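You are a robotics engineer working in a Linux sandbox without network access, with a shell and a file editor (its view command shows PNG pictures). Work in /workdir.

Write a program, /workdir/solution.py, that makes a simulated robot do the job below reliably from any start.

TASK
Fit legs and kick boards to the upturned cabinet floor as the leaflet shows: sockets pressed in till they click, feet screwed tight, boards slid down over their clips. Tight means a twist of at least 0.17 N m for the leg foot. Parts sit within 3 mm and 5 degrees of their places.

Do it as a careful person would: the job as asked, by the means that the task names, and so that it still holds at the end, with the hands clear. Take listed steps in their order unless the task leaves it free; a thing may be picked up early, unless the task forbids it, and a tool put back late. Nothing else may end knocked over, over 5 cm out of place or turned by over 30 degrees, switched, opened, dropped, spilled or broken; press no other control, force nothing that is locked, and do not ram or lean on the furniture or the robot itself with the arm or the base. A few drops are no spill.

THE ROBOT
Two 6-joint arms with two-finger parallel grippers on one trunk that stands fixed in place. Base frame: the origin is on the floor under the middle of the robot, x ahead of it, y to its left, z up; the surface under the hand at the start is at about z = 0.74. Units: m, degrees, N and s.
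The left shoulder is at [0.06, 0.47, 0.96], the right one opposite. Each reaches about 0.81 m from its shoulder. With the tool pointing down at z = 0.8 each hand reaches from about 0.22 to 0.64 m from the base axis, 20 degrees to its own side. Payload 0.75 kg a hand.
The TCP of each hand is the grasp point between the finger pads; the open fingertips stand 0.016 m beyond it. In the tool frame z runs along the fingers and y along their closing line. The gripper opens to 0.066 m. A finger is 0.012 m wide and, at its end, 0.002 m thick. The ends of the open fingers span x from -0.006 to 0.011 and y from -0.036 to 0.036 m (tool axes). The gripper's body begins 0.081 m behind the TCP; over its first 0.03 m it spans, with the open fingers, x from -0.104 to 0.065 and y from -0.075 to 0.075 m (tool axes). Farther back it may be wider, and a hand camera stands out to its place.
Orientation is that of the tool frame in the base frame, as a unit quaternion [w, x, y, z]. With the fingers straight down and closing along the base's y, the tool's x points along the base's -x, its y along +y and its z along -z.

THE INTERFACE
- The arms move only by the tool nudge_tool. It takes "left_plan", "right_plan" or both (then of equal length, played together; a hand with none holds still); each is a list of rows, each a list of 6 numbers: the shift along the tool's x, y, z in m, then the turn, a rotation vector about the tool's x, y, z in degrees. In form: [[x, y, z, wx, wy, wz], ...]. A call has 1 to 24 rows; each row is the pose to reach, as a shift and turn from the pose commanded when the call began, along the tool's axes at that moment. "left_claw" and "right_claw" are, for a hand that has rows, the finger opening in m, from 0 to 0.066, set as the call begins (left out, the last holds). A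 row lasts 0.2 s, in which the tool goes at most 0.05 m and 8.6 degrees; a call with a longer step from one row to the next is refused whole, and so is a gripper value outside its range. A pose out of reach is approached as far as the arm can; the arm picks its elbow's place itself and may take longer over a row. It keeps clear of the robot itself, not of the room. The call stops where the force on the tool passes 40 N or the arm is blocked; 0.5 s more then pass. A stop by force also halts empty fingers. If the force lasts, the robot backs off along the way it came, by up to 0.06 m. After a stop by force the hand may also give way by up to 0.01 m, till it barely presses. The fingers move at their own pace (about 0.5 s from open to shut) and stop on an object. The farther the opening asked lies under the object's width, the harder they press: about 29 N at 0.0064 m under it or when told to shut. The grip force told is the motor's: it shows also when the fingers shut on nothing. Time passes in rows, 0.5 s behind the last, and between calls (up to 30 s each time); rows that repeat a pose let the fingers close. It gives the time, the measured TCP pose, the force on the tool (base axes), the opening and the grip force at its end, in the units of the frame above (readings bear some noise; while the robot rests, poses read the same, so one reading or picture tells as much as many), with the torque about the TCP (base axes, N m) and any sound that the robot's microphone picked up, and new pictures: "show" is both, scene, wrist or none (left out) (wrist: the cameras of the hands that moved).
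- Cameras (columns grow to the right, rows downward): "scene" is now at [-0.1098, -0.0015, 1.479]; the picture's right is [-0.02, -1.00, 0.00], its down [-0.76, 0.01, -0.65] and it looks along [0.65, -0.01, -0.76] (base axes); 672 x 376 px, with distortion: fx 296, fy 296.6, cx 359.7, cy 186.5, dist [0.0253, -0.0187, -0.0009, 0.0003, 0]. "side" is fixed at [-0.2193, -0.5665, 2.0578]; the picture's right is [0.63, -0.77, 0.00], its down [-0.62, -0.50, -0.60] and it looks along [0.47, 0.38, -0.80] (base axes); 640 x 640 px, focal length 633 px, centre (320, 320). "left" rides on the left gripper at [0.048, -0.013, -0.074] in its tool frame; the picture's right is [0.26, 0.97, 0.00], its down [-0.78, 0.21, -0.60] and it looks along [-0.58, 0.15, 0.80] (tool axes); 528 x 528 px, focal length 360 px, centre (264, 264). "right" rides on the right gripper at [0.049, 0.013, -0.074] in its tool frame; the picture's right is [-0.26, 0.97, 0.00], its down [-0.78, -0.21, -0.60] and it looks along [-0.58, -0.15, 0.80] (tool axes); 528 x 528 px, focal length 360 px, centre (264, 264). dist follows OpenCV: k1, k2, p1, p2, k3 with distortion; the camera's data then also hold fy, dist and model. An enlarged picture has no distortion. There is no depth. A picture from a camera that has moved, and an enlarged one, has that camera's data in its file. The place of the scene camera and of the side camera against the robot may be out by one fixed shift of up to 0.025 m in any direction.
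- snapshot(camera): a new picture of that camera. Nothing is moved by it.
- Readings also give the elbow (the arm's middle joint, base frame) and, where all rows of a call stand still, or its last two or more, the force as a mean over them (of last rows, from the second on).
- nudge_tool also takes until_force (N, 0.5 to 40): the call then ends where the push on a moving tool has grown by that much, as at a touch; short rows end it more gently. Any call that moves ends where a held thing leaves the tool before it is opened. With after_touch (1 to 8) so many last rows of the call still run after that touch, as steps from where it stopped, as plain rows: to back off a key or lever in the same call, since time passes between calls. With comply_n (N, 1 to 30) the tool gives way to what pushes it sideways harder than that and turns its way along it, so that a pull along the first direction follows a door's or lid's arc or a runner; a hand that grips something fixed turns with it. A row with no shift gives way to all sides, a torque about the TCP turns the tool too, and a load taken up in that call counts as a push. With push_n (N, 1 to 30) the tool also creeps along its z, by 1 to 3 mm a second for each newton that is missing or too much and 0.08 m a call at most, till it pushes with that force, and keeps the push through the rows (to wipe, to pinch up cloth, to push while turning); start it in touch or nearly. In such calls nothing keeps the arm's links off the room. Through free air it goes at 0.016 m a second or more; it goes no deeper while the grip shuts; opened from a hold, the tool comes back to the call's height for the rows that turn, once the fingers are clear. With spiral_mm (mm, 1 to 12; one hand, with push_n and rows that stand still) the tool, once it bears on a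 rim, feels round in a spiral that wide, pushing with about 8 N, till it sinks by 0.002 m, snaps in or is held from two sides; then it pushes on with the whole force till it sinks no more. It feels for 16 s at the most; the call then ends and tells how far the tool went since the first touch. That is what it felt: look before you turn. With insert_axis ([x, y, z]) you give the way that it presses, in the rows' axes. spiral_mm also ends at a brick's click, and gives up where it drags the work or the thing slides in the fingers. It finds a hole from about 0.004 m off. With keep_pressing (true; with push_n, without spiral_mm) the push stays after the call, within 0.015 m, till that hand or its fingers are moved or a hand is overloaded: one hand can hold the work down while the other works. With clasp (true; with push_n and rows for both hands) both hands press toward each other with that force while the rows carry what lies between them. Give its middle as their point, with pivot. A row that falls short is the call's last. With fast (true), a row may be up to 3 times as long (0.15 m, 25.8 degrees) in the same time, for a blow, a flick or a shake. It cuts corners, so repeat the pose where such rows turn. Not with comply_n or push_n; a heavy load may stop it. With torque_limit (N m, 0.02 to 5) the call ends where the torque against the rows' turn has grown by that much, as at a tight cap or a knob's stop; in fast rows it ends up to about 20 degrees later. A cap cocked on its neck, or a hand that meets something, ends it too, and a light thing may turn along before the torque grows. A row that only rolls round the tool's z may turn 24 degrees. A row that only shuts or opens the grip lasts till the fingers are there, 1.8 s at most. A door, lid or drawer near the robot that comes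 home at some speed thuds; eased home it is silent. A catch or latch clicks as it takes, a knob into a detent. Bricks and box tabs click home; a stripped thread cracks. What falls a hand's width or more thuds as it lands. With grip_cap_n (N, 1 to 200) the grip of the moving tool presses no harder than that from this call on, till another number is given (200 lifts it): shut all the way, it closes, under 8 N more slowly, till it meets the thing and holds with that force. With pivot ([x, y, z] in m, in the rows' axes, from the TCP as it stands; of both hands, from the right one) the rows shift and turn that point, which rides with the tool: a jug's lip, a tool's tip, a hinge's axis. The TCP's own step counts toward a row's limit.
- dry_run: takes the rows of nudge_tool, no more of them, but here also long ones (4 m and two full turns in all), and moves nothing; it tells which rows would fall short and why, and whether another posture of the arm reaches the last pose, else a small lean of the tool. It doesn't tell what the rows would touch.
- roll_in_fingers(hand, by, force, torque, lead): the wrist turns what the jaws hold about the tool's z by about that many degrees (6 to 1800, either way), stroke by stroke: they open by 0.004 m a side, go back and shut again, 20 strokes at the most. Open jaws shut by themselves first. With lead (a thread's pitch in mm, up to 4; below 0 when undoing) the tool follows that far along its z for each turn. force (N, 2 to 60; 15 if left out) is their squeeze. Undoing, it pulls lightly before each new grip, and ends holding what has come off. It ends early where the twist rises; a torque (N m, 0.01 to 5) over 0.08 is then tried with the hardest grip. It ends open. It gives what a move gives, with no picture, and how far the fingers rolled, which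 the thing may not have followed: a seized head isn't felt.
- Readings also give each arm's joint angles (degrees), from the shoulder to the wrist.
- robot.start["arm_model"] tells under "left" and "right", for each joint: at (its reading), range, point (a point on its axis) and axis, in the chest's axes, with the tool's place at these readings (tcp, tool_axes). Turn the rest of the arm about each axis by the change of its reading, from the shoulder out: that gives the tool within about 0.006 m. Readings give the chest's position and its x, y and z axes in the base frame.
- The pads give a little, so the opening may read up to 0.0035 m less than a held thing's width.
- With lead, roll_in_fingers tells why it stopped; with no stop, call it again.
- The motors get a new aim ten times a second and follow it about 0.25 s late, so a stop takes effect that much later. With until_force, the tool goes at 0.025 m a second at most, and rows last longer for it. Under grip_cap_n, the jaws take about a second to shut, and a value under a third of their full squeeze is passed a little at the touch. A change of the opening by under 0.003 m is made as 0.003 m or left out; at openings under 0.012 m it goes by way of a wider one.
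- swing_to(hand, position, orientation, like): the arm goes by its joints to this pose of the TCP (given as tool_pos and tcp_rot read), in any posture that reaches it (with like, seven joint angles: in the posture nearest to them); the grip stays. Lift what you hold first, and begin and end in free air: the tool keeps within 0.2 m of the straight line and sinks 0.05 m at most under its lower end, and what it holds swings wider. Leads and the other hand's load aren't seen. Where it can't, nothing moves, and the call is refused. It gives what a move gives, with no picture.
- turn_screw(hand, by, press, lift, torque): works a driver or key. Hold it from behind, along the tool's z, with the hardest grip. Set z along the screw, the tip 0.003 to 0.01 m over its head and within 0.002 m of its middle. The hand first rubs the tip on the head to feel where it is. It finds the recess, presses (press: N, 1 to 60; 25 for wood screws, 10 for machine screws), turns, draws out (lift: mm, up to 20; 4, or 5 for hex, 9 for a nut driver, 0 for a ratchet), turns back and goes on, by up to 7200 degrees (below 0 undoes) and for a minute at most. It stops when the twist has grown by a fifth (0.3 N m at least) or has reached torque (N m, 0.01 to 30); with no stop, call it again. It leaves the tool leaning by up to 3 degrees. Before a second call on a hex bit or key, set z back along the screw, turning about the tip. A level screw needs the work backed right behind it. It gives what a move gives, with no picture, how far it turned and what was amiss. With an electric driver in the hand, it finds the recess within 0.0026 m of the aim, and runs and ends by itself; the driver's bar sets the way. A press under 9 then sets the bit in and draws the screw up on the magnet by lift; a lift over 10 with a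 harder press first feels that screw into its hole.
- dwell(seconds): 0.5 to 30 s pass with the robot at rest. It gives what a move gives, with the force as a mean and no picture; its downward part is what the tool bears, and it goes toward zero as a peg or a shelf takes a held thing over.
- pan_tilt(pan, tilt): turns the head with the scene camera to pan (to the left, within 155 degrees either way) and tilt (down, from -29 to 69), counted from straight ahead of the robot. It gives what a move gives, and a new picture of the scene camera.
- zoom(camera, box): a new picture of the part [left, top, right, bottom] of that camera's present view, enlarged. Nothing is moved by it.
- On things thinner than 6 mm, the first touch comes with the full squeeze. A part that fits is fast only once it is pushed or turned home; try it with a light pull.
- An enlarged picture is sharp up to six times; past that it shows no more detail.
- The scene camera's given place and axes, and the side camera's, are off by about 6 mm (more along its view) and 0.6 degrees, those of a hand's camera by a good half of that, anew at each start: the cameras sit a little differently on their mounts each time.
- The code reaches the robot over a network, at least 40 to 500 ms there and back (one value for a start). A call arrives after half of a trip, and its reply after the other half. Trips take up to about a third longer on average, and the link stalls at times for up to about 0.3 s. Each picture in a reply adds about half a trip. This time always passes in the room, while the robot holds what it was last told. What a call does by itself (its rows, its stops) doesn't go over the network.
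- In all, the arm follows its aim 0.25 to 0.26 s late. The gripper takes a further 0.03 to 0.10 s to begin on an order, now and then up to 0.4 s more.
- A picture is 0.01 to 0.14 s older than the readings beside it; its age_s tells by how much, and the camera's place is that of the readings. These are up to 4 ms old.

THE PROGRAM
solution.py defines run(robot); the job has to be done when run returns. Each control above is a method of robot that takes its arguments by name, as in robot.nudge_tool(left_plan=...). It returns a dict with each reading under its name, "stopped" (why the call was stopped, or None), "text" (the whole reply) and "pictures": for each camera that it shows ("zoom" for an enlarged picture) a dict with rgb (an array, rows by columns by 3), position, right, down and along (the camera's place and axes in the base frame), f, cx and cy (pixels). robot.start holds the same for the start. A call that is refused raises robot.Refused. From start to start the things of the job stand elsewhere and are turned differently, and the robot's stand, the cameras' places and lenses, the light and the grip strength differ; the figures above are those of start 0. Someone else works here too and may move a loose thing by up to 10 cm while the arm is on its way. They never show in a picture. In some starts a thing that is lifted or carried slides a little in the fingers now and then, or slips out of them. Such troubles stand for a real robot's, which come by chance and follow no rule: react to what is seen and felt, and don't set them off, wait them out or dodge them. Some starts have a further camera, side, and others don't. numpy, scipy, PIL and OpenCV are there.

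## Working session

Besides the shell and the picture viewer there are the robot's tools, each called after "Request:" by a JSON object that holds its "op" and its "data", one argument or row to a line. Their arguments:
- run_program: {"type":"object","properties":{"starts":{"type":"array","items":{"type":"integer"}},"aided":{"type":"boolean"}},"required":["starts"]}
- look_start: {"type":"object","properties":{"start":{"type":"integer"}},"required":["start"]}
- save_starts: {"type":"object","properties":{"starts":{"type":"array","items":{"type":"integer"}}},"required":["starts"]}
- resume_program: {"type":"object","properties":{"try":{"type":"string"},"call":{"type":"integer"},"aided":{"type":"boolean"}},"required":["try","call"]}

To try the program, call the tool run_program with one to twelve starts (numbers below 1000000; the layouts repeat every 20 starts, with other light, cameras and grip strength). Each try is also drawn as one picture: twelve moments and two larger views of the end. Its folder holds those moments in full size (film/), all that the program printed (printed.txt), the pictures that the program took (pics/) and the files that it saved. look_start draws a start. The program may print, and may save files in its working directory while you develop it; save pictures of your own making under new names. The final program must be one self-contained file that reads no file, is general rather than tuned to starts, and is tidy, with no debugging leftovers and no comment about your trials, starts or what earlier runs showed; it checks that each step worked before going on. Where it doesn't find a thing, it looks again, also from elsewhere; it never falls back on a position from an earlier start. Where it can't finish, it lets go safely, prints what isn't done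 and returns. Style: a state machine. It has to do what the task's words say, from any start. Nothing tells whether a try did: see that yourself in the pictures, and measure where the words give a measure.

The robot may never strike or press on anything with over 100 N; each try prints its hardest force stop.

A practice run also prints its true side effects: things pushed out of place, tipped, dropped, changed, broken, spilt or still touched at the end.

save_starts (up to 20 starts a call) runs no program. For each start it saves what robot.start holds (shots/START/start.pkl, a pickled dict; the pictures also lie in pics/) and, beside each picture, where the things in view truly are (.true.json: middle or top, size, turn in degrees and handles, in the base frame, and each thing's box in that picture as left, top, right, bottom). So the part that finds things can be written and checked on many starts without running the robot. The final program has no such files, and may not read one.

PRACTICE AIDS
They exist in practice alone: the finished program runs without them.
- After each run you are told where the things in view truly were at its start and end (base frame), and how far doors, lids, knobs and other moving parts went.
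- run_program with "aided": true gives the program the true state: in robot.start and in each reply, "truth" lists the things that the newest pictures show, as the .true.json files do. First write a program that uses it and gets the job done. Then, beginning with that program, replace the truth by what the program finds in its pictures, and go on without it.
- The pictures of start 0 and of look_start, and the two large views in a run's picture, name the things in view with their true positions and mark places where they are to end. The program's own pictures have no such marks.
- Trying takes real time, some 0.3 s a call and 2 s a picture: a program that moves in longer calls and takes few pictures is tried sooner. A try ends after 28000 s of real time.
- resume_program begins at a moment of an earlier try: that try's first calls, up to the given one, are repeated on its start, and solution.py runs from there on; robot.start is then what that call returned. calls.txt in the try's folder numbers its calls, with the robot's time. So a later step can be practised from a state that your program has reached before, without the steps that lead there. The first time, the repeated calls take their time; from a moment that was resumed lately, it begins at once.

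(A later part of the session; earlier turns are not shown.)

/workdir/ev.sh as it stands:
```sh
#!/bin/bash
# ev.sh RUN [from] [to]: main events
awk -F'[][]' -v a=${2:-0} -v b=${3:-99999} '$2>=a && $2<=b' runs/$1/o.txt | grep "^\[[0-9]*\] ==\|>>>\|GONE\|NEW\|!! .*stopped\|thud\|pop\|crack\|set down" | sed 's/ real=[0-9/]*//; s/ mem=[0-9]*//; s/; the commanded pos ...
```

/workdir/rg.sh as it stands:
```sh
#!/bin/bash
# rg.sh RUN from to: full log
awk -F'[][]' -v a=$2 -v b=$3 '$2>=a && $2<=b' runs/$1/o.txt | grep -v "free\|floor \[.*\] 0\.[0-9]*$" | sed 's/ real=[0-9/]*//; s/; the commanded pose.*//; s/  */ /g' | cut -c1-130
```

```bash
cd /workdir && cat src/p7* && cat dev_rec.py
```

```text
# ---------------------------------------------------------------- planning

PAD = np.array([2.5, 0.0, 8.0]) * MM
HOVER = 0.05
NEVER = 1e3
HOPELESS = 100.0
SKEWS = (-12, 12, -22, 22, -32, 32)
REGRIP = 4.0
SWEEP_STEP = 5
X, Y = np.eye(3)[:2]

# Where a kind can be pinched: point and width in millimetres, closing line, and extra cost.
# Only the pinches that cost less than 1 are good enough for fitting.
PINCHES = {
    SOCKETS: [((0, 0, 30.5), 40.6, Y, 0), ((11, 0, 32), 40.6, Y, 1.2), ((-11, 0, 32), 40.6, Y, 1.2), ((0, 0, 13.5), 53.4, Y, 2)],
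    POSTS: [((0, 0, 58), 29.4, Y, 0), ((0, 0, 70), 29.4, Y, 0.5), ((0, 0, 40), 29.4, Y, 1), ((0, 0, 18), 29.4, Y, 1.2),
            ((6, 0, 73), 29.4, Y, 1.5), ((-6, 0, 73), 29.4, Y, 1.5)],
    CLIPS: [((0, 0, 10.5), 37.4, Y, 0), ((8, 0, 10.5), 53.3, X, 0.7), ((11, 0, 9), 37.4, Y, 1.2), ((-11, 0, 9), 37.4, Y, 1.2)],
    FEET: [((0, 0, 32), 48.2, Y, 0), ((0, 0, 12), 20, Y, 2)],
    TRIMS: [((3.3, 9.6, 85), 27.8, X, 0), ((9.6, 3.3, 85), 27.8, Y, 0), ((3.3, 9.6, 60), 27.8, X, 1), ((9.6, 3.3, 60), 27.8, Y, 1)],
    **{kind: [((0, -8, 70), 16, Y, 0), ((0, -8, 78), 16, Y, 0.4), ((-20, -8, 71), 16, Y, 0.3), ((20, -8, 71), 16, Y, 0.3),
              ((0, -8, 20), 16, Y, 2)] + [((rail, y, z), 26.8, X, 3) for y in (7.5, 9) for z in (45, 60)]
       for kind, rail in zip(BOARDS, (-70, 57.5))}}

# Where the shut fingertips push a part down, in millimetres.
CROWNS = {SOCKETS: (17.7, 0, 40), POSTS: (12, 12, 80), CLIPS: (27, 0, 11), TRIMS: (-1.5, -1.5, 90)}
FINGERTIP = np.array([2.5, 0.0, 16.0]) * MM


def skin(corners, spacing):
    """Points spread over a convex solid's surface."""
    shares = np.random.default_rng(0).dirichlet([0.4] * 3, 300)
    points = np.concatenate([corners, *(shares @ corners[face] for face in ConvexHull(corners).simplices)])
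    return points[np.unique(points // spacing, axis=0, return_index=True)[1]]


@functools.cache
def hand_skin(sign):
    """Points on a shut hand, and the way each moves as it opens."""
    parts = [(skin(corners, spacing * MM), side) for side in (-1, 1) for corners, spacing in zip(finger(side, 0), (6, 15))]
    parts += [(skin(corners, 19 * MM), 0) for corners in hand_body(sign)]
    return np.concatenate([points for points, _ in parts]), np.concatenate([np.full(len(points), side) for points, side in parts])


def hand_points(sign, tools, openings):
    points, sides = hand_skin(sign)
    points = points + np.multiply.outer(np.multiply.outer(np.broadcast_to(openings, len(tools)), sides / 2), Y)
    return apply(tools, points)


def tilt_of(tools):
    return np.arccos(np.clip(-tools[..., 2, 2], -1, 1)) / DEG


def backed(tools, distance):
    """Tool poses drawn back, half upward and half along the fingers."""
    out = np.array(tools)
    out[..., :3, 3] += distance * unit(UP - tools[..., :3, 2])
    return out


@functools.cache
def grips_of(kind):
    """The tool's poses in a part's frame, with the width and the cost of each grip."""
    both_ways = not any(np.allclose(twin, turn("z", 180)) for twin in kind.twins)
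    rows = [(pose(np.array(point) * MM) @ turn("z", 90 * line[0] + flip) @ turn("y", angle) @ TOOL_DOWN @ pose(-PAD), width * MM, cost)
            for point, width, line, cost in PINCHES[kind] for flip in (0, 180)[:1 + both_ways]
            for angle in np.r_[-70:71:5, 80:281:10]]
    tools, widths, costs = map(np.array, zip(*rows))
    gaps = kind.shape.distance(hand_points(1, tools, widths + 2 * MM)) - np.where(hand_skin(1)[1], 0, 5 * MM)
    free = gaps.min(1) > 0
    return tools[free], widths[free], costs[free]


def vagueness(arm, kind, grip, width):
    """How far a part may lie off along its x in this grip, for all that the hand's camera shows of it."""
    trace = Trace(arm.view_from(grip, width), kind.shape, np.eye(4), MM)
    if len(trace.index) < 6:
        return np.inf
    rates = np.array([trace.misses(step_pose(1e-5 * step)) for step in np.eye(6)]) / 1e-5
    return np.sqrt(np.linalg.inv(rates @ rates.T + np.eye(6))[0, 0])


def opening_for(width):
    return np.minimum(width + 14 * MM, OPEN)


def strain(arm, tools):
    """How awkward these tool poses are for an arm."""
    joints = arm.solve(tools) / DEG
    near_limits = np.stack([(joints[..., 1] - 58) / 7, (40 - joints[..., 2]) / 13, (24 - joints[..., 4]) / 10,
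                            (joints[..., 4] - 108) / 10, (abs(joints[..., 3]) - 100) / 50, (abs(joints[..., 5]) - 145) / 20])
    cost = (np.maximum(near_limits, 0) ** 2).sum(0) + (tilt_of(tools) / 45) ** 2 + (joints[..., 5] / 250) ** 2
    return np.nan_to_num(cost, nan=NEVER)


def clearance(world, points, ignore=(), mates=(), most=20 * MM):
    """For each set of points (sets, points, 3), its least distance from the bench and the things on it."""
    gaps = np.minimum(points[..., 2].min(1) - BENCH_Z + 5 * MM, most)
    things = [(thing, thing.corners) for thing in world.things if thing not in ignore]
    for tall in (False, True):
        group = [(thing, corners) for thing, corners in things if (thing.kind is CARDS) == tall]
        owners, which = np.nonzero(points[..., 2] < max([corners[:, 2].max() for _, corners in group], default=0) + most)
        low = points[owners, which]
        for thing, corners in group:
            near = np.flatnonzero(abs(low[:, 1] - thing.middle[1]) < np.ptp(corners[:, 1]) / 2 + 2 * most)
            near = near[((low[near] > corners.min(0) - most) & (low[near] < corners.max(0) + most)).all(1)]
            np.minimum.at(gaps, owners[near], thing.distance(low[near]) + 6 * MM * (thing in mates))
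    return gaps


def arm_clearance(world, arm, tools, openings, ignore=(), mates=(), most=20 * MM):
    """The same for a hand and its forearm."""
    gaps = []
    for k in range(0, len(tools), 1000):
        some = tools[k:k + 1000]
        links = chain(arm.shoulder, np.nan_to_num(arm.solve(some)))[1]
        forearm = links[:, 3:4] + (links[:, 2:3] - links[:, 3:4]) * np.linspace(0, 0.7, 12)[:, None] - 0.04 * UP
        hand = hand_points(arm.sign, some, np.broadcast_to(openings, len(tools))[k:k + 1000])
        hand[:, hand_skin(arm.sign)[1] == 0, 2] -= 5 * MM
        gaps.append(clearance(world, np.concatenate([hand, forearm], 1), ignore, mates, most))
    return np.concatenate(gaps or [[]])


def reach_costs(world, arm, stations, openings, ignore=(), mates=()):
    """The cost of working at the first of these tool poses and passing through the others."""
    costs = strain(arm, stations[0])
    openings = np.broadcast_to(openings, costs.shape)
    for tools in stations[1:]:
        fine = costs < NEVER
        costs[fine] = np.maximum(costs[fine], strain(arm, tools[fine]))
    gaps = np.full(len(costs), 20 * MM)
    for tools in stations:
        fine = (costs < NEVER) & (gaps > 2 * MM)
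        gaps[fine] = np.minimum(gaps[fine], arm_clearance(world, arm, tools[fine], openings[fine], ignore, mates))
    return np.where(gaps > 2 * MM, costs + (np.maximum(11 * MM - gaps, 0) / (4.5 * MM)) ** 2, NEVER)


def around(point, tilts, angles, tip):
    """Tool poses that bring a point of the tool to a point, leaning and turned by these angles."""
    return np.array([pose(point) @ turn("z", angle) @ turn("y", tilt) @ TOOL_DOWN @ pose(-tip) for tilt in tilts for angle in angles])


def wheel_of(frame):
    return apply(frame, 32 * MM * UP[None])[0]


def free_turn(world, arm, tools, foot):
    """For each pose in a sequence, through how many of the next ones the open hand can go on."""
    fine = reach_costs(world, arm, [tools, raised(tools, -foot.seat.short)], OPEN, [foot]) - (tilt_of(tools) / 45) ** 2 < 2.2
    fine[1:] &= abs(np.diff(np.nan_to_num(arm.solve(tools)), axis=0)).max(1) < 25 * DEG
    stops = np.r_[np.flatnonzero(~fine), len(tools)]
    return stops[np.searchsorted(stops, np.arange(len(tools)))] - np.arange(len(tools))


def best_sweep(world, arms, foot):
    """The arm with the longest clockwise sweep about a foot's wheel, and the sweep's poses about the origin."""
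    wheel, options = pose(wheel_of(world.home(foot.seat)) + foot.seat.short * UP), []
    for arm, tilt in itertools.product(arms, range(-60, 61, 5)):
        tools = around((0, 0, 0), [tilt], np.arange(360, -360, -SWEEP_STEP), PAD - 3 * MM * UP)
        runs = free_turn(world, arm, wheel @ tools, foot)
        options.append((runs.max() * (1 - abs(tilt) / 150), arm, tools[runs.argmax():][:runs.max()]))
    _, arm, sweep = max(options, key=lambda option: option[0])
    if len(sweep) < 4:
        raise Trouble("no hand can turn the foot")
    return arm, sweep


def best_push(world, arms, thing):
    """The arm and the tool's pose that best set the shut fingertips on top of a part."""
    crown = apply(thing.frame, np.array([CROWNS[thing.kind]]) * MM)[0]
    tools = around(crown, range(-60, 61, 10), range(0, 360, 15), FINGERTIP)
    stations = [tools, raised(tools, world.home(thing.seat)[2, 3] - thing.frame[2, 3]), raised(tools, 0.03)]
    mates = [other for other in world.things if other.seat]
    costs = np.array([reach_costs(world, arm, stations, 0, [thing], mates) for arm in arms])
    if costs.min() >= NEVER:
        raise Trouble(f"no hand can push the {thing.kind.name} down")
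    which, where = np.unravel_index(costs.argmin(), costs.shape)
    return arms[which], tools[where]


def best_lookout(world, arms, thing):
    """The arm and the posture that best hold the open hand's camera over a thing."""
    tools = around(np.r_[thing.middle[:2], thing.corners[:, 2].max() + 0.03], range(-50, 51, 10), range(0, 360, 30), FINGERTIP)
    costs = np.array([reach_costs(world, arm, [tools], OPEN) for arm in arms])
    which, where = np.unravel_index(costs.argmin(), costs.shape)
    return arms[which], arms[which].solve(tools[where])


@dataclass
class Pick:
    """A way to take a thing up: the tool's pose in the thing's frame before the fingers shut, and after."""
    cost: float
    thing: Thing
    arm: Arm
    approach: np.ndarray
    grip: np.ndarray
    index: int
    width: float
    opening: float


class Routes:
    """The cheapest ways to bring parts of one kind to a seat, if need be by setting them down in between."""

    def __init__(self, world, arms, seat):
        self.world, self.arms, self.seat, self.kind = world, arms, seat, seat.kind
        self.grips, self.widths, self.extra = grips_of(self.kind)
        self.twins = np.array(self.kind.twins)
        self.spots = self.onward = None

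    def values(self):
        """For each arm and grip, the cost of the rest of the way."""
        values, exact = np.full((len(self.arms), len(self.grips)), NEVER), self.extra < 1
        for row, arm in zip(values, self.arms):
            row[exact] = self.fitting_costs(arm, self.grips[exact], self.widths[exact], self.world.loose(self.kind)).min(0)
        return values

    def fitting_costs(self, arm, grips, widths, ignore):
        """For each twin of the seat and each grip, the cost of fitting the part."""
        world, home = self.world, self.world.home(self.seat)
        tools = (home @ self.twins[:, None] @ grips).reshape(-1, 4, 4)
        low, high = raised(tools, self.seat.short), raised(tools, self.seat.depth + 0.015)
        mates = [thing for thing in world.touching(Thing(self.kind, home)) if thing.seat] + [world.panel]
        costs = reach_costs(world, arm, [low, high, raised(low, 0.015), raised(low, 0.035)],
                            np.tile(widths + 8 * MM, len(self.twins)), ignore, mates)
        costs = 1.5 * costs + world.mishaps(arm, low)
        for k in np.flatnonzero(costs < NEVER) if self.kind in BOARDS else ():
            costs[k] += min(vagueness(arm, self.kind, grips[k], widths[k]) / (0.6 * MM), 3) ** 2
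        return np.where(tilt_of(tools) < 68, costs, NEVER).reshape(len(self.twins), -1)

    def table_costs(self, arm, frames, grips, openings, ignore, mates=(), thorough=True):
        """For parts that rest in these poses, the cost of each twin of each grip."""
        tools = frames[:, None, None] @ self.twins[:, None] @ grips
        costs, steep = np.full(tools.shape[:3], NEVER), tilt_of(tools) < 76
        tools, openings = tools[steep], np.broadcast_to(openings, steep.shape)[steep]
        stations = [tools] + [backed(tools, 0.3 * HOVER), backed(tools, HOVER), raised(tools, 0.03)] * thorough
        costs[steep] = reach_costs(self.world, arm, stations, openings, ignore, [self.world.panel, *mates])
        costs[steep] += self.world.mishaps(arm, tools)
        return costs

    def free_spots(self, rests, ignore, use_floor, count=36):
        """Poses in which a part can be set down with room around it."""
        world = self.world
        ticks = [np.arange(low + 0.03, high - 0.03, 0.012) for low, high in world.bench.T]
        places = np.stack(np.meshgrid(*ticks, [BENCH_Z]), -1).reshape(-1, 3)
        places = places[world.panel.covers(places, -0.028) & use_floor | ~world.panel.covers(places, 0.03)]
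        places += UP * world.support(self.kind, places)[:, None]
        room = np.minimum.reduce([thing.distance(places + 0.01 * UP) for thing in world.things[1:] if thing not in ignore])
        merit = np.minimum(room, 0.08) - 0.2 * np.linalg.norm(places[:, :2] - (0.32, 0), axis=1)
        merit[(room < 0.032) | (places[:, 0] > 0.62)] = -np.inf
        spots = []
        while count and merit.max() > -np.inf:
            place, count = places[merit.argmax()], count - 1
            merit[np.linalg.norm(places - place, axis=1) < 0.05] = -np.inf
            spots += [pose(place) @ turn("z", angle) @ rest for rest in rests
                      for angle in np.arange(0, self.kind.span(rest) - 8, 15)]
        spots = np.reshape(spots, (-1, 4, 4))
        points = apply(spots, self.kind.skin)
        sound = ((points[..., :2] > world.bench[0]) & (points[..., :2] < world.bench[1])).all((1, 2))
        sound &= world.panel.covers(points).all(1) | ~world.panel.covers(points, 8 * MM).any(1)
        points[..., 2] += 0.015
        return spots[sound & (clearance(world, points, (*ignore, world.panel)) > 0.014)]

    def add_detours(self, things, use_floor=True):
        """Work out, backward from the seat, what it costs to go on from each free spot."""
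        rests = self.kind.rests[:1] if self.kind.upright(things[0].frame) else self.kind.rests
        ignore = things if len(things) == 1 else ()
        self.spots = self.free_spots(rests, ignore, use_floor)
        usual = np.flatnonzero((self.extra < 1) | (len(rests) > 1))
        costs = np.array([self.table_costs(arm, self.spots, self.grips[usual], opening_for(self.widths[usual]), ignore,
                                           thorough=False).min(1) for arm in self.arms]) + self.extra[usual]
        for _ in range(3):
            self.onward = np.minimum(REGRIP + (0.5 * costs + self.values[:, None, usual]).min((0, 2)), NEVER / 5)
            self.values[:, usual] = np.minimum(self.values[:, usual], (0.5 * costs + self.onward[:, None]).min(1, initial=NEVER))

    def set_down(self, arm, grip, width, thing):
        """The cost of going on by way of a free spot, and the part's pose there."""
        if self.spots is None:
            self.add_detours([thing])
        costs = self.table_costs(arm, self.spots, grip[None], min(width + 10 * MM, OPEN), [thing])[..., 0]
        costs = 0.5 * costs + self.onward[:, None]
        if not costs.size or costs.min() > NEVER / 2:
            return NEVER, None
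        spot, twin = np.unravel_index(costs.argmin(), costs.shape)
        return costs.min(), self.spots[spot] @ self.twins[twin]

    def picks(self, things, skews=(0,)):
        """The ways to take these things up; a skewed grip lets the part turn in the closing fingers."""
        for thing, skew, arm in itertools.product(things, skews, self.arms):
            frame = spun(thing.frame, thing.middle, turn("z", skew))
            widths = self.widths * (1 + 0.7 * abs(np.sin(skew * DEG)))
            mates = [other for other in self.world.touching(thing) if other.seat]
            for openings, tight in ((opening_for(widths), 0), (np.minimum(widths + 8 * MM, OPEN), 1)):
                costs = self.table_costs(arm, frame[None], self.grips, openings, [thing], mates)[0]
                for k in np.flatnonzero((costs.min(0) < NEVER) & (openings - widths > 6 * MM)):
                    grip = self.twins[costs[:, k].argmin()] @ self.grips[k]
                    cost = costs[:, k].min() + self.extra[k] + tight + (skew / 13) ** 2
                    yield Pick(cost, thing, arm, inverse(thing.frame) @ frame @ grip, grip, k, self.widths[k], openings[k])

    def ease(self, thing):
        return min((pick.cost for pick in self.picks([thing])), default=NEVER)

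    def best_pick(self, things):
        """The first move of the cheapest way for any of these things, with the whole way's cost."""
        picks = list(self.picks(things))
        ways = [(pick.cost + self.values[self.arms.index(pick.arm), pick.index], pick) for pick in picks]
        cost, best = min(ways, key=lambda way: way[0], default=(NEVER, None))
        for upright in (True, False):
            group = [thing for thing in things if self.kind.upright(thing.frame) == upright]
            if group and cost > (REGRIP + 3 if upright or len(group) == len(things) else HOPELESS):
                self.add_detours(group)
                cost, best = self.best_detour([pick for pick in picks if pick.thing in group], cost, best)
                if cost > 2 * REGRIP + 3:
                    cost, best = self.best_detour(self.picks(group, SKEWS), cost, best)
        return cost, best

    def best_detour(self, picks, cost=NEVER, best=None):
        """The cheapest of these picks by way of a free spot, if it beats the best so far."""
        for pick in sorted(picks, key=lambda pick: pick.cost)[:60]:
            if pick.cost + self.onward.min(initial=NEVER) < cost:
                whole = pick.cost + self.set_down(pick.arm, pick.grip, pick.width, pick.thing)[0]
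                if whole < cost:
                    cost, best = whole, pick
        return cost, best
import resource as _rs, pickle as _pk, time as _tm, traceback as _tb, base64 as _b64, sys as _sys, builtins as _bi
np.set_printoptions(precision=2, suppress=True, linewidth=170)
KINDS = {k.name: k for k in PARTS + (STRIPS, RACKS, PANELS, CARDS)}
SHAPES = {id(k.shape): k.name for k in KINDS.values()}
RESUME = None
R = None
class Recorder:
    def __init__(s, robot, first=0):
        global R; R = s
        s._r = robot; s.start = robot.start; s.Refused = robot.Refused; s.log = []; s.n = first; s.t0 = _tm.time(); s.out = open('o.txt', 'w'); s.hands = []; s.time = 0; s.spent = 0; s.fits = []; s.stroke = None
    def __getattr__(s, name):
        f = getattr(s._r, name)
        def call(**k):
            t = _tm.time(); r = f(**k); s.n += 1; s.time = r.get('time_s', s.time); s.spent += _tm.time() - t
            s.log.append(dict(n=s.n, name=name, args=k, reply={a: b for a, b in r.items() if a not in ('pictures', 'text')}, aims=[h.aim for h in s.hands]))
            if r.get('heard') or r.get('stopped'): s.say('   !!', name, r.get('heard'), r.get('stopped'))
            return r
        return call
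    def say(s, *a):
        _bi.print(f'[{s.n}]', *a, file=s.out, flush=True)
    def save(s, **more):
        _pk.dump(dict(log=s.log, **more), open('log.pkl', 'wb'))
def mmdeg(T): return pose_step(T) * np.repeat([1e3, 1 / DEG], 3)
def base_diff(a, b): return np.r_[(b[:3, 3] - a[:3, 3]) * 1e3, pose_step(b @ inverse(a))[3:] / DEG]
def extra(r): return [l for l in r['text'].split('\n') if not l.startswith(('left_', 'right_', 'chest', 'head', 'time', 'left joints', 'right joints'))]
def pack_things(things): return [(t.kind.name, t.frame, SEATS.index(t.seat) if t.seat else None, t.score, t.fast) for t in things]
def unpack_things(rows): return [Thing(KINDS[n], f, None if s is None else SEATS[s], *more[:2]) for n, f, s, *more in rows]
def pack(job):
    w = job.world
    hands = [dict({k: v for k, v in h.__dict__.items() if k not in ('robot', 'world', 'load', 'lens')}, load=w.things.index(h.load) if h.load in w.things else None,
                  lens={k: v for k, v in h.lens.items() if k != 'rgb'}) for h in job.hands]
    v = job.head.whole
    return dict(n=R.n, hands=hands, things=pack_things(w.things), bench=w.bench, head=(job.head.correction, v.frame, v.focal, v.centre),
                seat=SEATS.index(job.routes.seat) if job.routes else None, counts=(job.setbacks, job.fetches, job.searches))
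def unpack(d, robot):
    real = Hand.__init__; Hand.__init__ = lambda *a: None
    job = Job(robot); Hand.__init__ = real
    things = unpack_things(d['things']); w = job.world = World(things[0].frame); w.things += things[1:]; w.bench = d['bench']
    for h, s in zip(job.hands, d['hands']):
        h.parked = False
        h.__dict__.update(s); h.robot, h.world, h.load = robot, w, None if s['load'] is None else w.things[s['load']]
        if not h.load: h.hold, h.nose = np.eye(4), PAD
        h.lens = dict(h.lens, rgb=np.zeros((528, 528, 3), np.uint8))
    job.head = Head.__new__(Head); c, f, focal, centre = d['head']; job.head.robot, job.head.correction = robot, c
    job.head.whole = View(dict(rgb=np.zeros((376, 672, 3), np.uint8), f=focal, cx=centre[0] + .5, cy=centre[1] + .5), f)
    job.routes = None if d['seat'] is None else Routes(w, job.hands, SEATS[d['seat']])
    job.setbacks, job.fetches, job.searches = d.get('counts', (0, 0, 0))
    return job
def pack_view(v):
    return dict(png=cv2.imencode('.png', v.rgb)[1], frame=v.frame, f=v.focal, cx=v.centre[0] + .5, cy=v.centre[1] + .5, **getattr(v, 'meta', {}))
def wrap(owner, name, before=None, after=None):
    real = getattr(owner, name, None)
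    if real is None: return
    def call(*a, **k):
        if before: before(*a, **k)
        r = real(*a, **k)
        if after: after(r, *a, **k)
        return r
    setattr(owner, name, call)
def instrument():
    real_locate, real_fit, count = locate, fit_shape, itertools.count()
    R.pending = []
    def record(who, shape, start, r, free, view, others):
        R.pending.append(dict(who=who, kind=SHAPES[id(shape)], start=start, found=r[0], share=r[1], free=free, view=view, others=[(SHAPES[id(s)], f, m) for s, f, m in others]))
    def loc(shape, view, frames, shifts, free, others=(), *a, **k):
        r = real_locate(shape, view, frames, shifts, free, others, *a, **k)
        record(_sys._getframe(1).f_code.co_name, shape, frames[len(frames) // 2], r, free, view, others); return r
    def fit(shape, frame, view, free=LEVEL, blurs=(1.5, 0.8, 0.5, 0.3), others=(), *a, **k):
        r = real_fit(shape, frame, view, free, blurs, others, *a, **k)
        if _sys._getframe(1).f_code.co_name == 'find_floor': R.floor_share = r[1]
        return r
    globals()['locate'], globals()['fit_shape'] = loc, fit
    def said(*a):
        if a and str(a[0]).startswith('Setback') and not isinstance(_sys.exc_info()[1], Trouble): R.say(_tb.format_exc())
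        shares(); R.say('>>>', *a); _bi.print(*a) if not str(a[0]).startswith('Setback') else None
    globals()['print'] = said
    def shares(final=None):
        if not R.pending: return ''
        best = max(R.pending, key=lambda d: d['share'])
        if final is not None: best = min(R.pending, key=lambda d: np.abs(d['found'] - final).sum())
        R.pending = []
        _pk.dump(dict({k: v for k, v in best.items() if k != 'view'}, views=[pack_view(best['view'])]), open(f'f{R.n:04d}_{next(count)}.pkl', 'wb'))
        return f"{best['share']:.2f}"
    def meta(v, h, *a, **k): v.meta = dict(tool=h.tool, gap=h.opening)
    wrap(Arm, 'look', after=meta)
    def keep_overview(v, *a, **k): _pk.dump(pack_view(v), open(f'ov{R.n:04d}.pkl', 'wb'))
    wrap(Head, 'overview', after=keep_overview)
    def state(job, *a, **k): _pk.dump(pack(job), open(f's{R.n:04d}.pkl', 'wb'))
    def chosen(r, job):
        p = job.pick; clock = f't={R.time:.0f} real={_tm.time() - R.t0:.0f}/{R.spent:.0f} mem={_rs.getrusage(0).ru_maxrss >> 10}'; R.save(last=pack(job))
        if r == job.fetch: R.say(f'== {p.thing.kind.name} #{SEATS.index(job.routes.seat)} {p.arm.side} at', (p.thing.middle * 1e3).round(), f'tilt {tilt_of(p.thing.frame @ p.approach):.0f} cost {p.cost:.1f}', clock)
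        else: R.say('==', r.__name__, clock)
    wrap(Job, 'choose', state, chosen); wrap(Job, 'deliver', state)
    def seen0(h, t): R.was = t.frame
    wrap(Hand, 'sight', seen0, lambda r, h, t: R.say('  seen', base_diff(R.was, t.frame).round(1), shares(t.frame)))
    def hold0(h, *a, **k): R.was = h.hold
    wrap(Hand, 'measure_load', hold0, lambda r, h, *a, **k: R.say('  in hand', base_diff(R.was, h.hold), f'gap {h.opening * 1e3:.1f}', shares(h.load.frame)))
    wrap(Hand, 'measure_guide', None, lambda r, h, g, m: R.say('  guide', g.kind.name, ((apply(r, m[None])[0] - m) * 1e3).round(1), (pose_step(r)[3:] / DEG).round(1), shares()))
    wrap(Hand, 'gauge', None, lambda r, h, t, *a: R.say(f'  gauge {t.kind.name} {r * 1e3:.1f}', shares()))
    wrap(Hand, 'turn_wheel', None, lambda r, h, tools, sq: R.say(f'  wheel n={len(tools)} sq={sq} twist {r:.2f}', (h.offset(tools[0]) * np.repeat([1e3, 1 / DEG], 3)).round(1)))
    wrap(Hand, 'screw', lambda h, f, sweep: R.say(f'  screw #{SEATS.index(f.seat)} {h.side} sweep {len(sweep) * SWEEP_STEP} tilt {tilt_of(sweep[0]):.0f}'))
    wrap(Hand, 'tamp', lambda h, t, tool: (setattr(R, 'entry', tool), R.say(f'  tamp #{SEATS.index(t.seat)} {h.side} tilt {tilt_of(tool):.0f}')))
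    wrap(Hand, 'set_down', lambda h, f: (setattr(R, 'entry', None), R.say('  set down at', (f[:3, 3] * 1e3).round())))
    wrap(Hand, 'take', lambda *a: setattr(R, 'entry', None))
    def seat1(r, h, seat, twin): e = R.entry = r[0]; t = e @ inverse(h.hold); R.say('  entry', base_diff(raised(h.world.floor @ seat.frame @ twin, seat.depth), e)[[0, 1, 2, 5]], f'tilt {tilt_of(t):.0f}', (h.solve(t) / DEG).round())
    wrap(Hand, 'probe', lambda h, e, reach: setattr(R, 'entry', e)); wrap(Hand, 'thread_rails', lambda *a: setattr(R, 'entry', None), lambda e, *a: setattr(R, 'entry', e))
    wrap(Hand, 'survey_seat', after=seat1)
    def stroke0(h, tool, heights, way=-1, force=0.0, *a, **k): R.stroke = (R.entry if getattr(R, 'entry', None) is not None else tool, heights[-1], force if h.load or force else -1)
    wrap(Hand, 'stroke', stroke0)
    def sent(r, h, *a, **k):
        if R.stroke:
            tool, height, force = R.stroke
            R.say(f'    to {height * 1e3:.1f} F{force:.0f}:' if force >= 0 else '    free', (h.offset(tool) * np.repeat([1e3, 1 / DEG], 3)).round(1), h.force.round())
        R.stroke = None
    wrap(Arm, 'send', after=sent)
    wrap(Hand, 'park', lambda h: setattr(R, 'entry', None) if not h.parked else None)
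    def rev0(f): R.was = list(f.world.things)
    wrap(Finder, 'review', rev0, lambda r, f: r and R.say('  GONE', [(t.kind.name, (t.middle[:2] * 1e3).round().tolist(), round(t.score, 2)) for t in R.was if t not in f.world.things]))
    wrap(Finder, 'complete', rev0, lambda r, f: R.say('  NEW', [(t.kind.name[:6], *(t.middle[:2] * 1e3).round().astype(int).tolist(), round(float(t.score), 2), 'up' if t.kind.upright(t.frame) else 'LYING') for t in f.world.things if t not in R.was and (len(R.was) > 1 or t.score < .5)], 'missing', [k.name for k in PARTS if f.world.missing(k)]))
    wrap(Finder, 'review_boards', None, lambda r, f: [R.say('  board', t.kind.name, mmdeg(inverse(f.world.home(SEATS[16 + BOARDS.index(t.kind)])) @ t.frame)[[0, 1, 2, 5]].round(1), t.seat is not None, t.fast) for t in f.world.all(*BOARDS) if f.world.on_floor(t)])
    wrap(Hand, 'lower', lambda h, s, e: setattr(R, 'entry', raised(e, max(-h.sunk(e), 0))))
    wrap(Hand, 'between_boards', None, lambda r, h, s, e, m: R.say('  window', base_diff(e, r)[:2].round(1), [round(float((apply(e, n[None])[0] - p) @ (b.seat.away * b.frame[:3, 0]) * 1e3 - .5), 1) for b, (n, p) in zip(h.world.guides(s), m)]))
    wrap(World, 'move_floor', lambda w, f: R.say('  floor', base_diff(w.floor, f)[[0, 1, 5]], f'{R.floor_share:.2f}'))
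def begin(robot):
    d = _pk.loads(_b64.b64decode(RESUME)) if RESUME else None
    robot = Recorder(robot, d['n'] if d else 0); instrument()
    job = unpack(d, robot) if d else Job(robot); robot.hands = job.hands
    return robot, job
def resume_state(job):
    hand = next((h for h in job.hands if h.load), None)
    if not hand: return job.choose
    grip = inverse(hand.hold); r = job.routes
    k = np.abs(r.twins[:, None] @ r.grips - grip).sum((2, 3)).min(0).argmin()
    hand.load.origin = hand.load.frame
    job.pick = Pick(0, hand.load, hand, grip, grip, k, hand.width, hand.width + .01)
    return job.deliver
def main(robot, job):
    job.run(resume_state(job) if RESUME else job.calibrate)
def run(robot):
    robot, job = begin(robot)
    try: main(robot, job)
    except Exception: robot.say(_tb.format_exc()); _bi.print(_tb.format_exc()[-300:])
    robot.say(f'END t={robot.time:.0f} real={_tm.time() - robot.t0:.0f}/{robot.spent:.0f}'); robot.save(last=pack(job) if job.world else None)
```

```bash
cd /workdir && ./ev.sh 029_start23 | wc -l; ./ev.sh 029_start23 | grep -n "trim" | head -5; ./ev.sh 029_start23 | grep ">>>\|\]  *the\|\] *no " | sed 's/^\[[0-9]*\]//' | sort | uniq -c | sort -rn | head -20; ./ev.sh 029_start34 | tail -50
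```

```text
164
45:[1069] == corner trim #18 right at [ 708. -617.  785.] tilt 35 cost 0.9 t=2807
46:[1183]  the corner trim would not go in.
49:[1206] == corner trim #18 right at [373.   5. 785.] tilt 0 cost 0.0 t=3095
50:[1289]  the corner trim would not go in.
53:[1311] == corner trim #18 right at [ 373. -247.  785.] tilt 15 cost 0.3 t=3345
     28   the corner trim would not go in.
      1  >>> Not done: 1 x corner trim
      1   the right arm was stopped in row 6 (right hand): the held thing left the tool
      1   the right arm was stopped in row 15 (right hand): the held thing left the tool
[910]  the fingers did not close on the foot.
[917] == foot #15 right at [ 266. -361.  759.] tilt 42 cost 1.8 t=2010
[929]  the fingers did not close on the foot.
[936] == foot #15 right at [ 267. -361.  759.] tilt 42 cost 1.7 t=2047
[948]  the fingers did not close on the foot.
[955] == foot #15 right at [ 266. -361.  759.] tilt 42 cost 1.6 t=2084
[967]  the fingers did not close on the foot.
[974] == foot #15 right at [ 266. -361.  759.] tilt 42 cost 1.6 t=2121
[986]  the fingers did not close on the foot.
[993] == foot #15 right at [ 266. -361.  759.] tilt 42 cost 1.6 t=2158
[1005]  the fingers did not close on the foot.
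[1012] == foot #15 right at [ 266. -361.  759.] tilt 42 cost 1.6 t=2195
[1024]  the fingers did not close on the foot.
[1031] == foot #15 right at [ 266. -361.  760.] tilt 42 cost 1.6 t=2232
[1043]  the fingers did not close on the foot.
[1050] == foot #15 right at [ 266. -361.  760.] tilt 42 cost 1.5 t=2270
[1062]  the fingers did not close on the foot.
[1069] == foot #15 right at [ 266. -361.  760.] tilt 42 cost 1.5 t=2307
[1081]  the fingers did not close on the foot.
[1088] == foot #15 right at [ 266. -361.  760.] tilt 42 cost 1.5 t=2344
[1100]  the fingers did not close on the foot.
[1107] == foot #15 right at [ 266. -361.  760.] tilt 42 cost 1.4 t=2381
[1119]  the fingers did not close on the foot.
[1126] == foot #15 right at [ 266. -361.  760.] tilt 42 cost 1.4 t=2417
[1138]  the fingers did not close on the foot.
[1145] == foot #15 right at [ 266. -361.  760.] tilt 42 cost 1.3 t=2454
[1157]  the fingers did not close on the foot.
[1164] == foot #15 right at [ 266. -361.  760.] tilt 42 cost 1.3 t=2491
[1176]  the fingers did not close on the foot.
[1183] == foot #15 right at [ 266. -361.  760.] tilt 42 cost 1.3 t=2528
[1195]  the fingers did not close on the foot.
[1202] == foot #15 right at [ 266. -361.  761.] tilt 42 cost 1.3 t=2565
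[1214]  the fingers did not close on the foot.
[1221] == foot #15 right at [ 266. -360.  761.] tilt 42 cost 1.2 t=2602
[1233]  the fingers did not close on the foot.
[1240] == foot #15 right at [ 266. -361.  761.] tilt 42 cost 1.2 t=2638
[1252]  the fingers did not close on the foot.
[1259] == foot #15 right at [ 266. -361.  761.] tilt 42 cost 1.2 t=2675
[1271]  the fingers did not close on the foot.
[1278] == foot #15 right at [ 266. -361.  761.] tilt 42 cost 1.2 t=2712
[1290]  the fingers did not close on the foot.
[1297] == foot #15 right at [ 266. -361.  761.] tilt 42 cost 1.2 t=2750
[1309]  the fingers did not close on the foot.
[1316] == foot #15 right at [ 266. -361.  761.] tilt 42 cost 1.2 t=2786
[1328]  the fingers did not close on the foot.
[1335] == foot #15 right at [ 266. -361.  761.] tilt 42 cost 1.1 t=2823
[1347]  the fingers did not close on the foot.
[1354] == foot #15 right at [ 266. -361.  762.] tilt 42 cost 1.1 t=2860
[1366]  the fingers did not close on the foot.
[1371] >>> Not done: 1 x foot, 1 x long board, 1 x short board, 1 x corner trim
```

```bash
cd /workdir && ./rg.sh 029_start23 1060 1206 | cut -c1-125
```

```text
[1060] to -42.7 F0: [ 0.2 1.7 -41.7 -0.1 0.2 0.1] [ 1. 1. -1.]
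[1061] to -42.7 F3: [ -0.4 1.4 -44. -0.1 0.2 0.1] [-2. -1. 2.]
[1062] to 0.0 F0: [ -0.8 1.1 -44.2 -0.2 0.3 0.1] [-1. -0. 3.]
[1065] gauge short board -0.3 0.86
[1069] board long board [-0.4 -1. 0. 0.3] True True
[1069] board short board [0.2 1.3 0. 0.1] True True
[1069] == corner trim #18 right at [ 708. -617. 785.] tilt 35 cost 0.9 t=2807 mem=856
[1071] seen [ 1.3 -3.1 0. 0. 0. -1.6] 0.77
[1077] in hand [-1.46 1.32 0.58 -0.59 -0.32 0.92] gap 26.6 0.75
[1079] in hand [-1.12 -0.75 1.54 0.41 -0.41 0.45] gap 26.6 0.78
[1080] guide long board [-0.1 0.2 0.3] [ 0. 0. -0.5] 0.74
[1082] in hand [-0.04 -0.04 0.05 0.02 -0.02 -0. ] gap 26.6 0.77
[1083] guide short board [ 0.1 -1.3 1.1] [0. 0. 0.2] 0.81
[1083] entry [-0.18 -1.28 0.67 -0.18] tilt 34 [ 34. 5. 115. -35. 32. 49.]
[1083] window [0. 0.] [-2.0, -0.8]
[1084] to 0.0 F0: [-0.1 -0.1 2.8 -0.1 0.1 0. ] [ 1. -0. 3.]
[1085] to -5.5 F1: [ 3. -0. -1.9 0.2 -0.7 0.1] [-1. -1. 8.]
[1086] in hand [ 1.43 0.7 -1.79 -0.37 0.64 -0.54] gap 26.6 0.83
[1087] to -5.5 F1: [ 2.3 -1.2 -1.5 0.1 -0.7 -0.4] [-1. -2. 7.]
[1088] in hand [ 0.02 -0.06 -0.03 0.03 0.06 -0.02] gap 26.6 0.81
[1089] to -5.5 F1: [ 2.6 -0. -1.6 0.2 -0.9 -0.3] [-1. -1. 7.]
[1090] in hand [ 1.34 -0.13 -1.22 0.06 1.33 -0.06] gap 26.6 0.79
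[1091] to -5.5 F1: [ 1.8 1.7 -1.5 0.5 -0.7 0.1] [-1. -0. 8.]
[1092] in hand [ 0.08 -0.19 -0.09 0.06 0.15 -0.11] gap 26.6 0.77
[1093] to -5.5 F1: [ 1.9 -1.6 -1.4 -0. -0.8 -0.1] [-1. -1. 10.]
[1094] in hand [-0.37 -0.27 0.3 0.14 -0.25 -0.11] gap 26.6 0.80
[1095] to -5.5 F1: [-0.5 0.3 -1.4 0.3 -0.7 0.2] [-1. -1. 8.]
[1096] in hand [-0.03 -0.03 0.01 0.01 -0.01 -0.03] gap 26.6 0.78
[1097] to -5.5 F1: [ 1.8 0.1 -1.5 0.1 -0.9 -0.2] [-1. -1. 8.]
[1098] in hand [ 0.14 0.03 -0.1 -0.02 0.13 0.03] gap 26.6 0.78
[1099] to -5.5 F1: [-0.3 0. -1.6 0.1 -0.8 0.2] [-2. -2. 10.]
[1100] in hand [ 0.04 -0.05 -0.08 -0. 0.04 -0.11] gap 26.6 0.77
[1101] to 10.0 F0: [-3.6 0.8 9.2 0. 0.3 0.3] [-1. 1. -3.]
[1103] in hand [-0.05 0.07 0.46 -0.29 0.35 0.12] gap 26.6 0.73
[1104] guide long board [-2.3 -1. 3.1] [0. 0. 0.1] 0.79
[1106] in hand [-0.25 -0.13 -0.02 0.35 -0.41 0.13] gap 26.6 0.78
[1107] guide short board [ 0.5 -0.4 0.3] [ 0. 0. -0.] 0.76
[1107] entry [-2.26 -0.4 1.72 0.06] tilt 36 [ 35. 4. 117. -39. 31. 54.]
[1107] window [-0. -0.] [0.1, -3.2]
[1108] to 0.0 F0: [-2.4 -0.3 2.2 0. -0.1 -0.1] [0. 1. 1.]
[1109] to 0.0 F0: [-1.9 1. 2.9 -0.1 0.2 0.1] [0. 0. 2.]
[1110] to 0.0 F0: [-0.2 -0.1 2.2 -0. -0.3 -0.3] [0. 0. 1.]
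[1111] to -5.5 F1: [ 0.1 1.3 -2.8 0.1 -0.3 0.1] [-2. 0. 6.]
[1112] in hand [ 0.39 0.05 -0.44 -0.01 0.18 -0.14] gap 26.6 0.79
[1113] to -6.3 F3: [ 1.3 1.5 -2.6 0.1 -0.6 0.2] [-1. -0. 9.]
[1114] in hand [-0.01 -0.01 -0.03 -0.01 -0.01 -0.06] gap 26.6 0.79
[1115] to -5.5 F1: [ 1.4 -1. -2.3 -0.1 -0.6 0.1] [-0. -0. 7.]
[1116] in hand [ 0.26 0.04 -0.26 -0.04 0.36 0.03] gap 26.6 0.80
[1117] to -6.2 F3: [ 2.8 -0.4 -2.5 0.2 -0.7 0.1] [-0. -1. 8.]
[1118] in hand [-0.29 -0.1 0.21 0.08 -0.36 -0.05] gap 26.6 0.80
[1119] to -5.5 F1: [-1.4 -1.5 -2.4 0.1 -0.3 -0.3] [-1. -1. 5.]
[1120] in hand [ 0.31 0.26 -0.33 -0.12 0.11 -0.01] gap 26.6 0.83
[1121] to -6.2 F3: [-1.9 -1.1 -2.5 0.3 -0.5 0. ] [-0. -0. 8.]
[1122] in hand [-0.34 -0.35 0.43 0.33 -0.1 0.25] gap 26.6 0.79
[1123] to -5.5 F1: [ 2.5 0.4 -2.6 0.2 -0.5 0.1] [-1. -0. 6.]
[1124] in hand [ 0.42 0.13 -0.38 -0.26 0.51 -0.2 ] gap 26.6 0.81
[1125] to -6.1 F3: [ 2.4 1. -2.7 0.3 -0.4 -0. ] [-0. 0. 8.]
[1126] in hand [-0.2 -0.06 0.18 0.05 -0.32 -0.08] gap 26.6 0.79
[1127] to -5.5 F1: [ 0.2 -0.2 -2.4 0.2 -0.7 -0.1] [-0. -1. 7.]
[1128] in hand [-0.04 0.02 -0.01 -0.01 -0.05 -0. ] gap 26.6 0.78
[1129] to -6.1 F3: [ 0.2 -0.2 -2.5 0.1 -0.8 0. ] [-0. -1. 9.]
[1130] in hand [ 0.06 0. -0.05 -0. 0.07 0.01] gap 26.6 0.78
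[1131] to -5.5 F1: [ 0.2 -0.1 -2.3 -0. -0.5 0.3] [-1. -0. 7.]
[1132] in hand [ 0.35 0.03 -0.33 -0.05 0.47 -0.01] gap 26.6 0.79
[1133] to -5.9 F3: [ 0.8 0.1 -2.4 0.2 -0.6 -0. ] [-1. 0. 10.]
[1134] in hand [-0.2 -0.05 0.17 0.05 -0.32 -0.04] gap 26.6 0.78
[1135] to -5.5 F1: [-0.8 0.1 -2.5 0.1 -0.3 0.1] [-1. -2. 7.]
[1136] in hand [ 0.26 0.03 -0.21 -0. 0.39 0.11] gap 26.6 0.80
[1137] to -6.1 F3: [-0.6 0.2 -2.6 0.1 -0.5 0.1] [ 0. -1. 10.]
[1138] in hand [-0.4 -0.18 0.31 0.22 -0.48 0.05] gap 26.6 0.78
[1139] to -5.5 F1: [-2.1 -0.6 -2.5 0.1 -0.3 -0.1] [ 0. -0. 7.]
[1140] in hand [ 0.05 -0.01 -0.04 -0. 0.05 -0.03] gap 26.6 0.81
[1141] to -6.1 F3: [-2. -0.1 -2.5 0.2 -0.4 -0.1] [ 0. -0. 8.]
[1142] in hand [ 0.57 0.13 -0.49 -0.21 0.68 -0.11] gap 26.6 0.81
[1143] to 10.0 F0: [-1.6 -1.7 10.2 -0.4 0.3 -0. ] [-0. -1. -2.]
[1145] in hand [-4.03 -0.01 4.24 -0.01 -3.85 0.17] gap 26.6 0.77
[1146] guide long board [-1.6 -0.7 3.5] [0. 0. 0.3] 0.82
[1148] in hand [-0.14 -0.24 -0.05 0.1 -0.07 -0.3 ] gap 26.6 0.82
[1149] guide short board [ 0.1 -0.7 0.7] [ 0. 0. -0.] 0.81
[1149] entry [-1.54 -0.68 2.08 0.15] tilt 33 [ 34. 4. 115. -34. 33. 48.]
[1149] window [0. 0.] [-0.5, -2.1]
[1150] to 0.0 F0: [-0.6 -0.3 3. -0.1 -0.2 -0. ] [0. 0. 2.]
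[1151] to -5.5 F1: [ 1.3 0.6 -2.9 0.1 -0.4 0.4] [-1. -0. 7.]
[1152] in hand [ 0.01 -0.2 -0.15 0.57 -0.2 0.47] gap 26.6 0.80
[1153] to -6.7 F3: [ 1.3 0.6 -3. 0.3 -0.5 -0.3] [-2. -1. 10.]
[1154] in hand [ 0.19 0.09 -0.15 -0.12 0.13 -0.06] gap 26.6 0.78
[1155] to -5.5 F1: [ 0.3 -1.6 -3.1 0.2 -0.4 -0.1] [-2. -1. 8.]
[1156] in hand [-0.04 -0.09 0. 0.12 -0. 0.04] gap 26.6 0.79
[1157] to -6.4 F3: [ 0.2 -1.3 -3.2 0.3 -0.3 -0.1] [-1. 0. 8.]
[1158] in hand [ 0.04 0.02 -0. -0. 0.04 0.03] gap 26.6 0.78
[1159] to -5.5 F1: [ 1. -1.5 -3.1 0.2 -0.5 -0.1] [-1. -0. 6.]
[1160] in hand [-0.25 -0.01 0.15 -0. -0.23 -0.05] gap 26.6 0.80
[1161] to -7.0 F3: [ 0.7 -1.6 -3.2 0.2 -0.5 0.2] [-3. -2. 10.]
[1162] in hand [ 0.07 -0.02 -0.02 0.08 0.06 0.15] gap 26.6 0.78
[1163] to -5.5 F1: [ 4.3 -0. -3.1 0. -0.5 0.3] [ 0. -1. 6.]
[1164] in hand [ 0.02 -0.01 -0.02 -0.04 0.04 -0.06] gap 26.6 0.78
[1165] to -6.6 F3: [ 4.2 0.2 -3.3 0.1 -0.4 0.1] [-2. -2. 9.]
[1166] in hand [-0. -0.03 -0.02 0.05 0.01 0.03] gap 26.6 0.79
[1167] to -5.5 F1: [-0.4 -0.1 -3.1 -0. -0.4 0.2] [-2. -1. 7.]
[1168] in hand [ 0.19 0.09 -0.24 -0.15 0.12 -0.15] gap 26.6 0.79
[1169] to -6.5 F3: [-0.6 0.3 -3.4 0.3 -0.4 0.2] [-2. -1. 8.]
[1170] in hand [ 0.81 -0.19 -0.75 0.19 0.78 0.03] gap 26.6 0.80
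[1171] to -5.5 F1: [ 0.9 0.3 -2.8 0.4 -0.4 0.5] [-0. -0. 7.]
[1172] in hand [ 0.07 0.05 -0.05 -0.02 0.08 0.06] gap 26.6 0.79
[1173] to -6.4 F3: [-0. 0.2 -3.2 0.4 -0.2 0. ] [-1. -1. 9.]
[1174] in hand [ 0.59 0.16 -0.58 -0.16 0.59 -0.04] gap 26.6 0.79
[1175] to -5.5 F1: [ 1.1 0.5 -3. 0.3 -0.1 -0. ] [-2. -1. 6.]
[1176] in hand [-0.03 0.01 -0.02 -0.07 -0.02 -0.13] gap 26.6 0.81
[1177] to -6.6 F3: [ 3.5 0.7 -3. 0.3 -0.7 0.2] [0. 0. 8.]
[1178] in hand [ 0.02 -0.01 0.03 0.07 0. 0.12] gap 26.6 0.81
[1179] to -5.5 F1: [-1.4 -1.3 -3. 0.3 -0.6 0. ] [0. 0. 5.]
[1180] in hand [-0.02 0.02 0. -0.05 -0.02 -0.08] gap 26.6 0.81
[1181] to -6.5 F3: [-2. -1.2 -3.1 0.3 -0.4 0.1] [-2. -1. 7.]
[1182] in hand [ 0.06 0. -0.05 0.06 0.07 0.13] gap 26.6 0.82
[1183] to 10.0 F0: [-1.8 1.1 10.3 0.2 0.4 0.2] [ 0. 1. -2.]
[1183] >>> Setback: the corner trim would not go in.
[1184] set down at [376. 2. 740.]
[1187] in hand [ 0.25 0.29 -0.18 -0.56 0.19 -0.49] gap 26.6 0.91
[1188] to 0.0 F0: [-0.7 -0.2 -0.7 -0. 0.2 0.1] [1. 1. 1.]
[1189] to -2.5 F0: [-0.8 -0. -1.1 0.1 0.1 0.1] [-1. -1. 4.]
[1196] board long board [-0.9 -0.4 0. 0.9] True True
[1196] board short board [ 0.2 1.2 0. -0. ] True True
[1196] == inspect t=3074 mem=856
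[1198] gauge corner trim nan 0.23
[1200] gauge long board -1.7 0.91
[1202] gauge short board -1.4 0.87
[1206] board long board [-0.9 -0.5 0. 0.9] True True
[1206] board short board [ 0.1 1.2 0. -0.1] True True
[1206] == corner trim #18 right at [373. 5. 785.] tilt 0 cost 0.0 t=3095 mem=856
```

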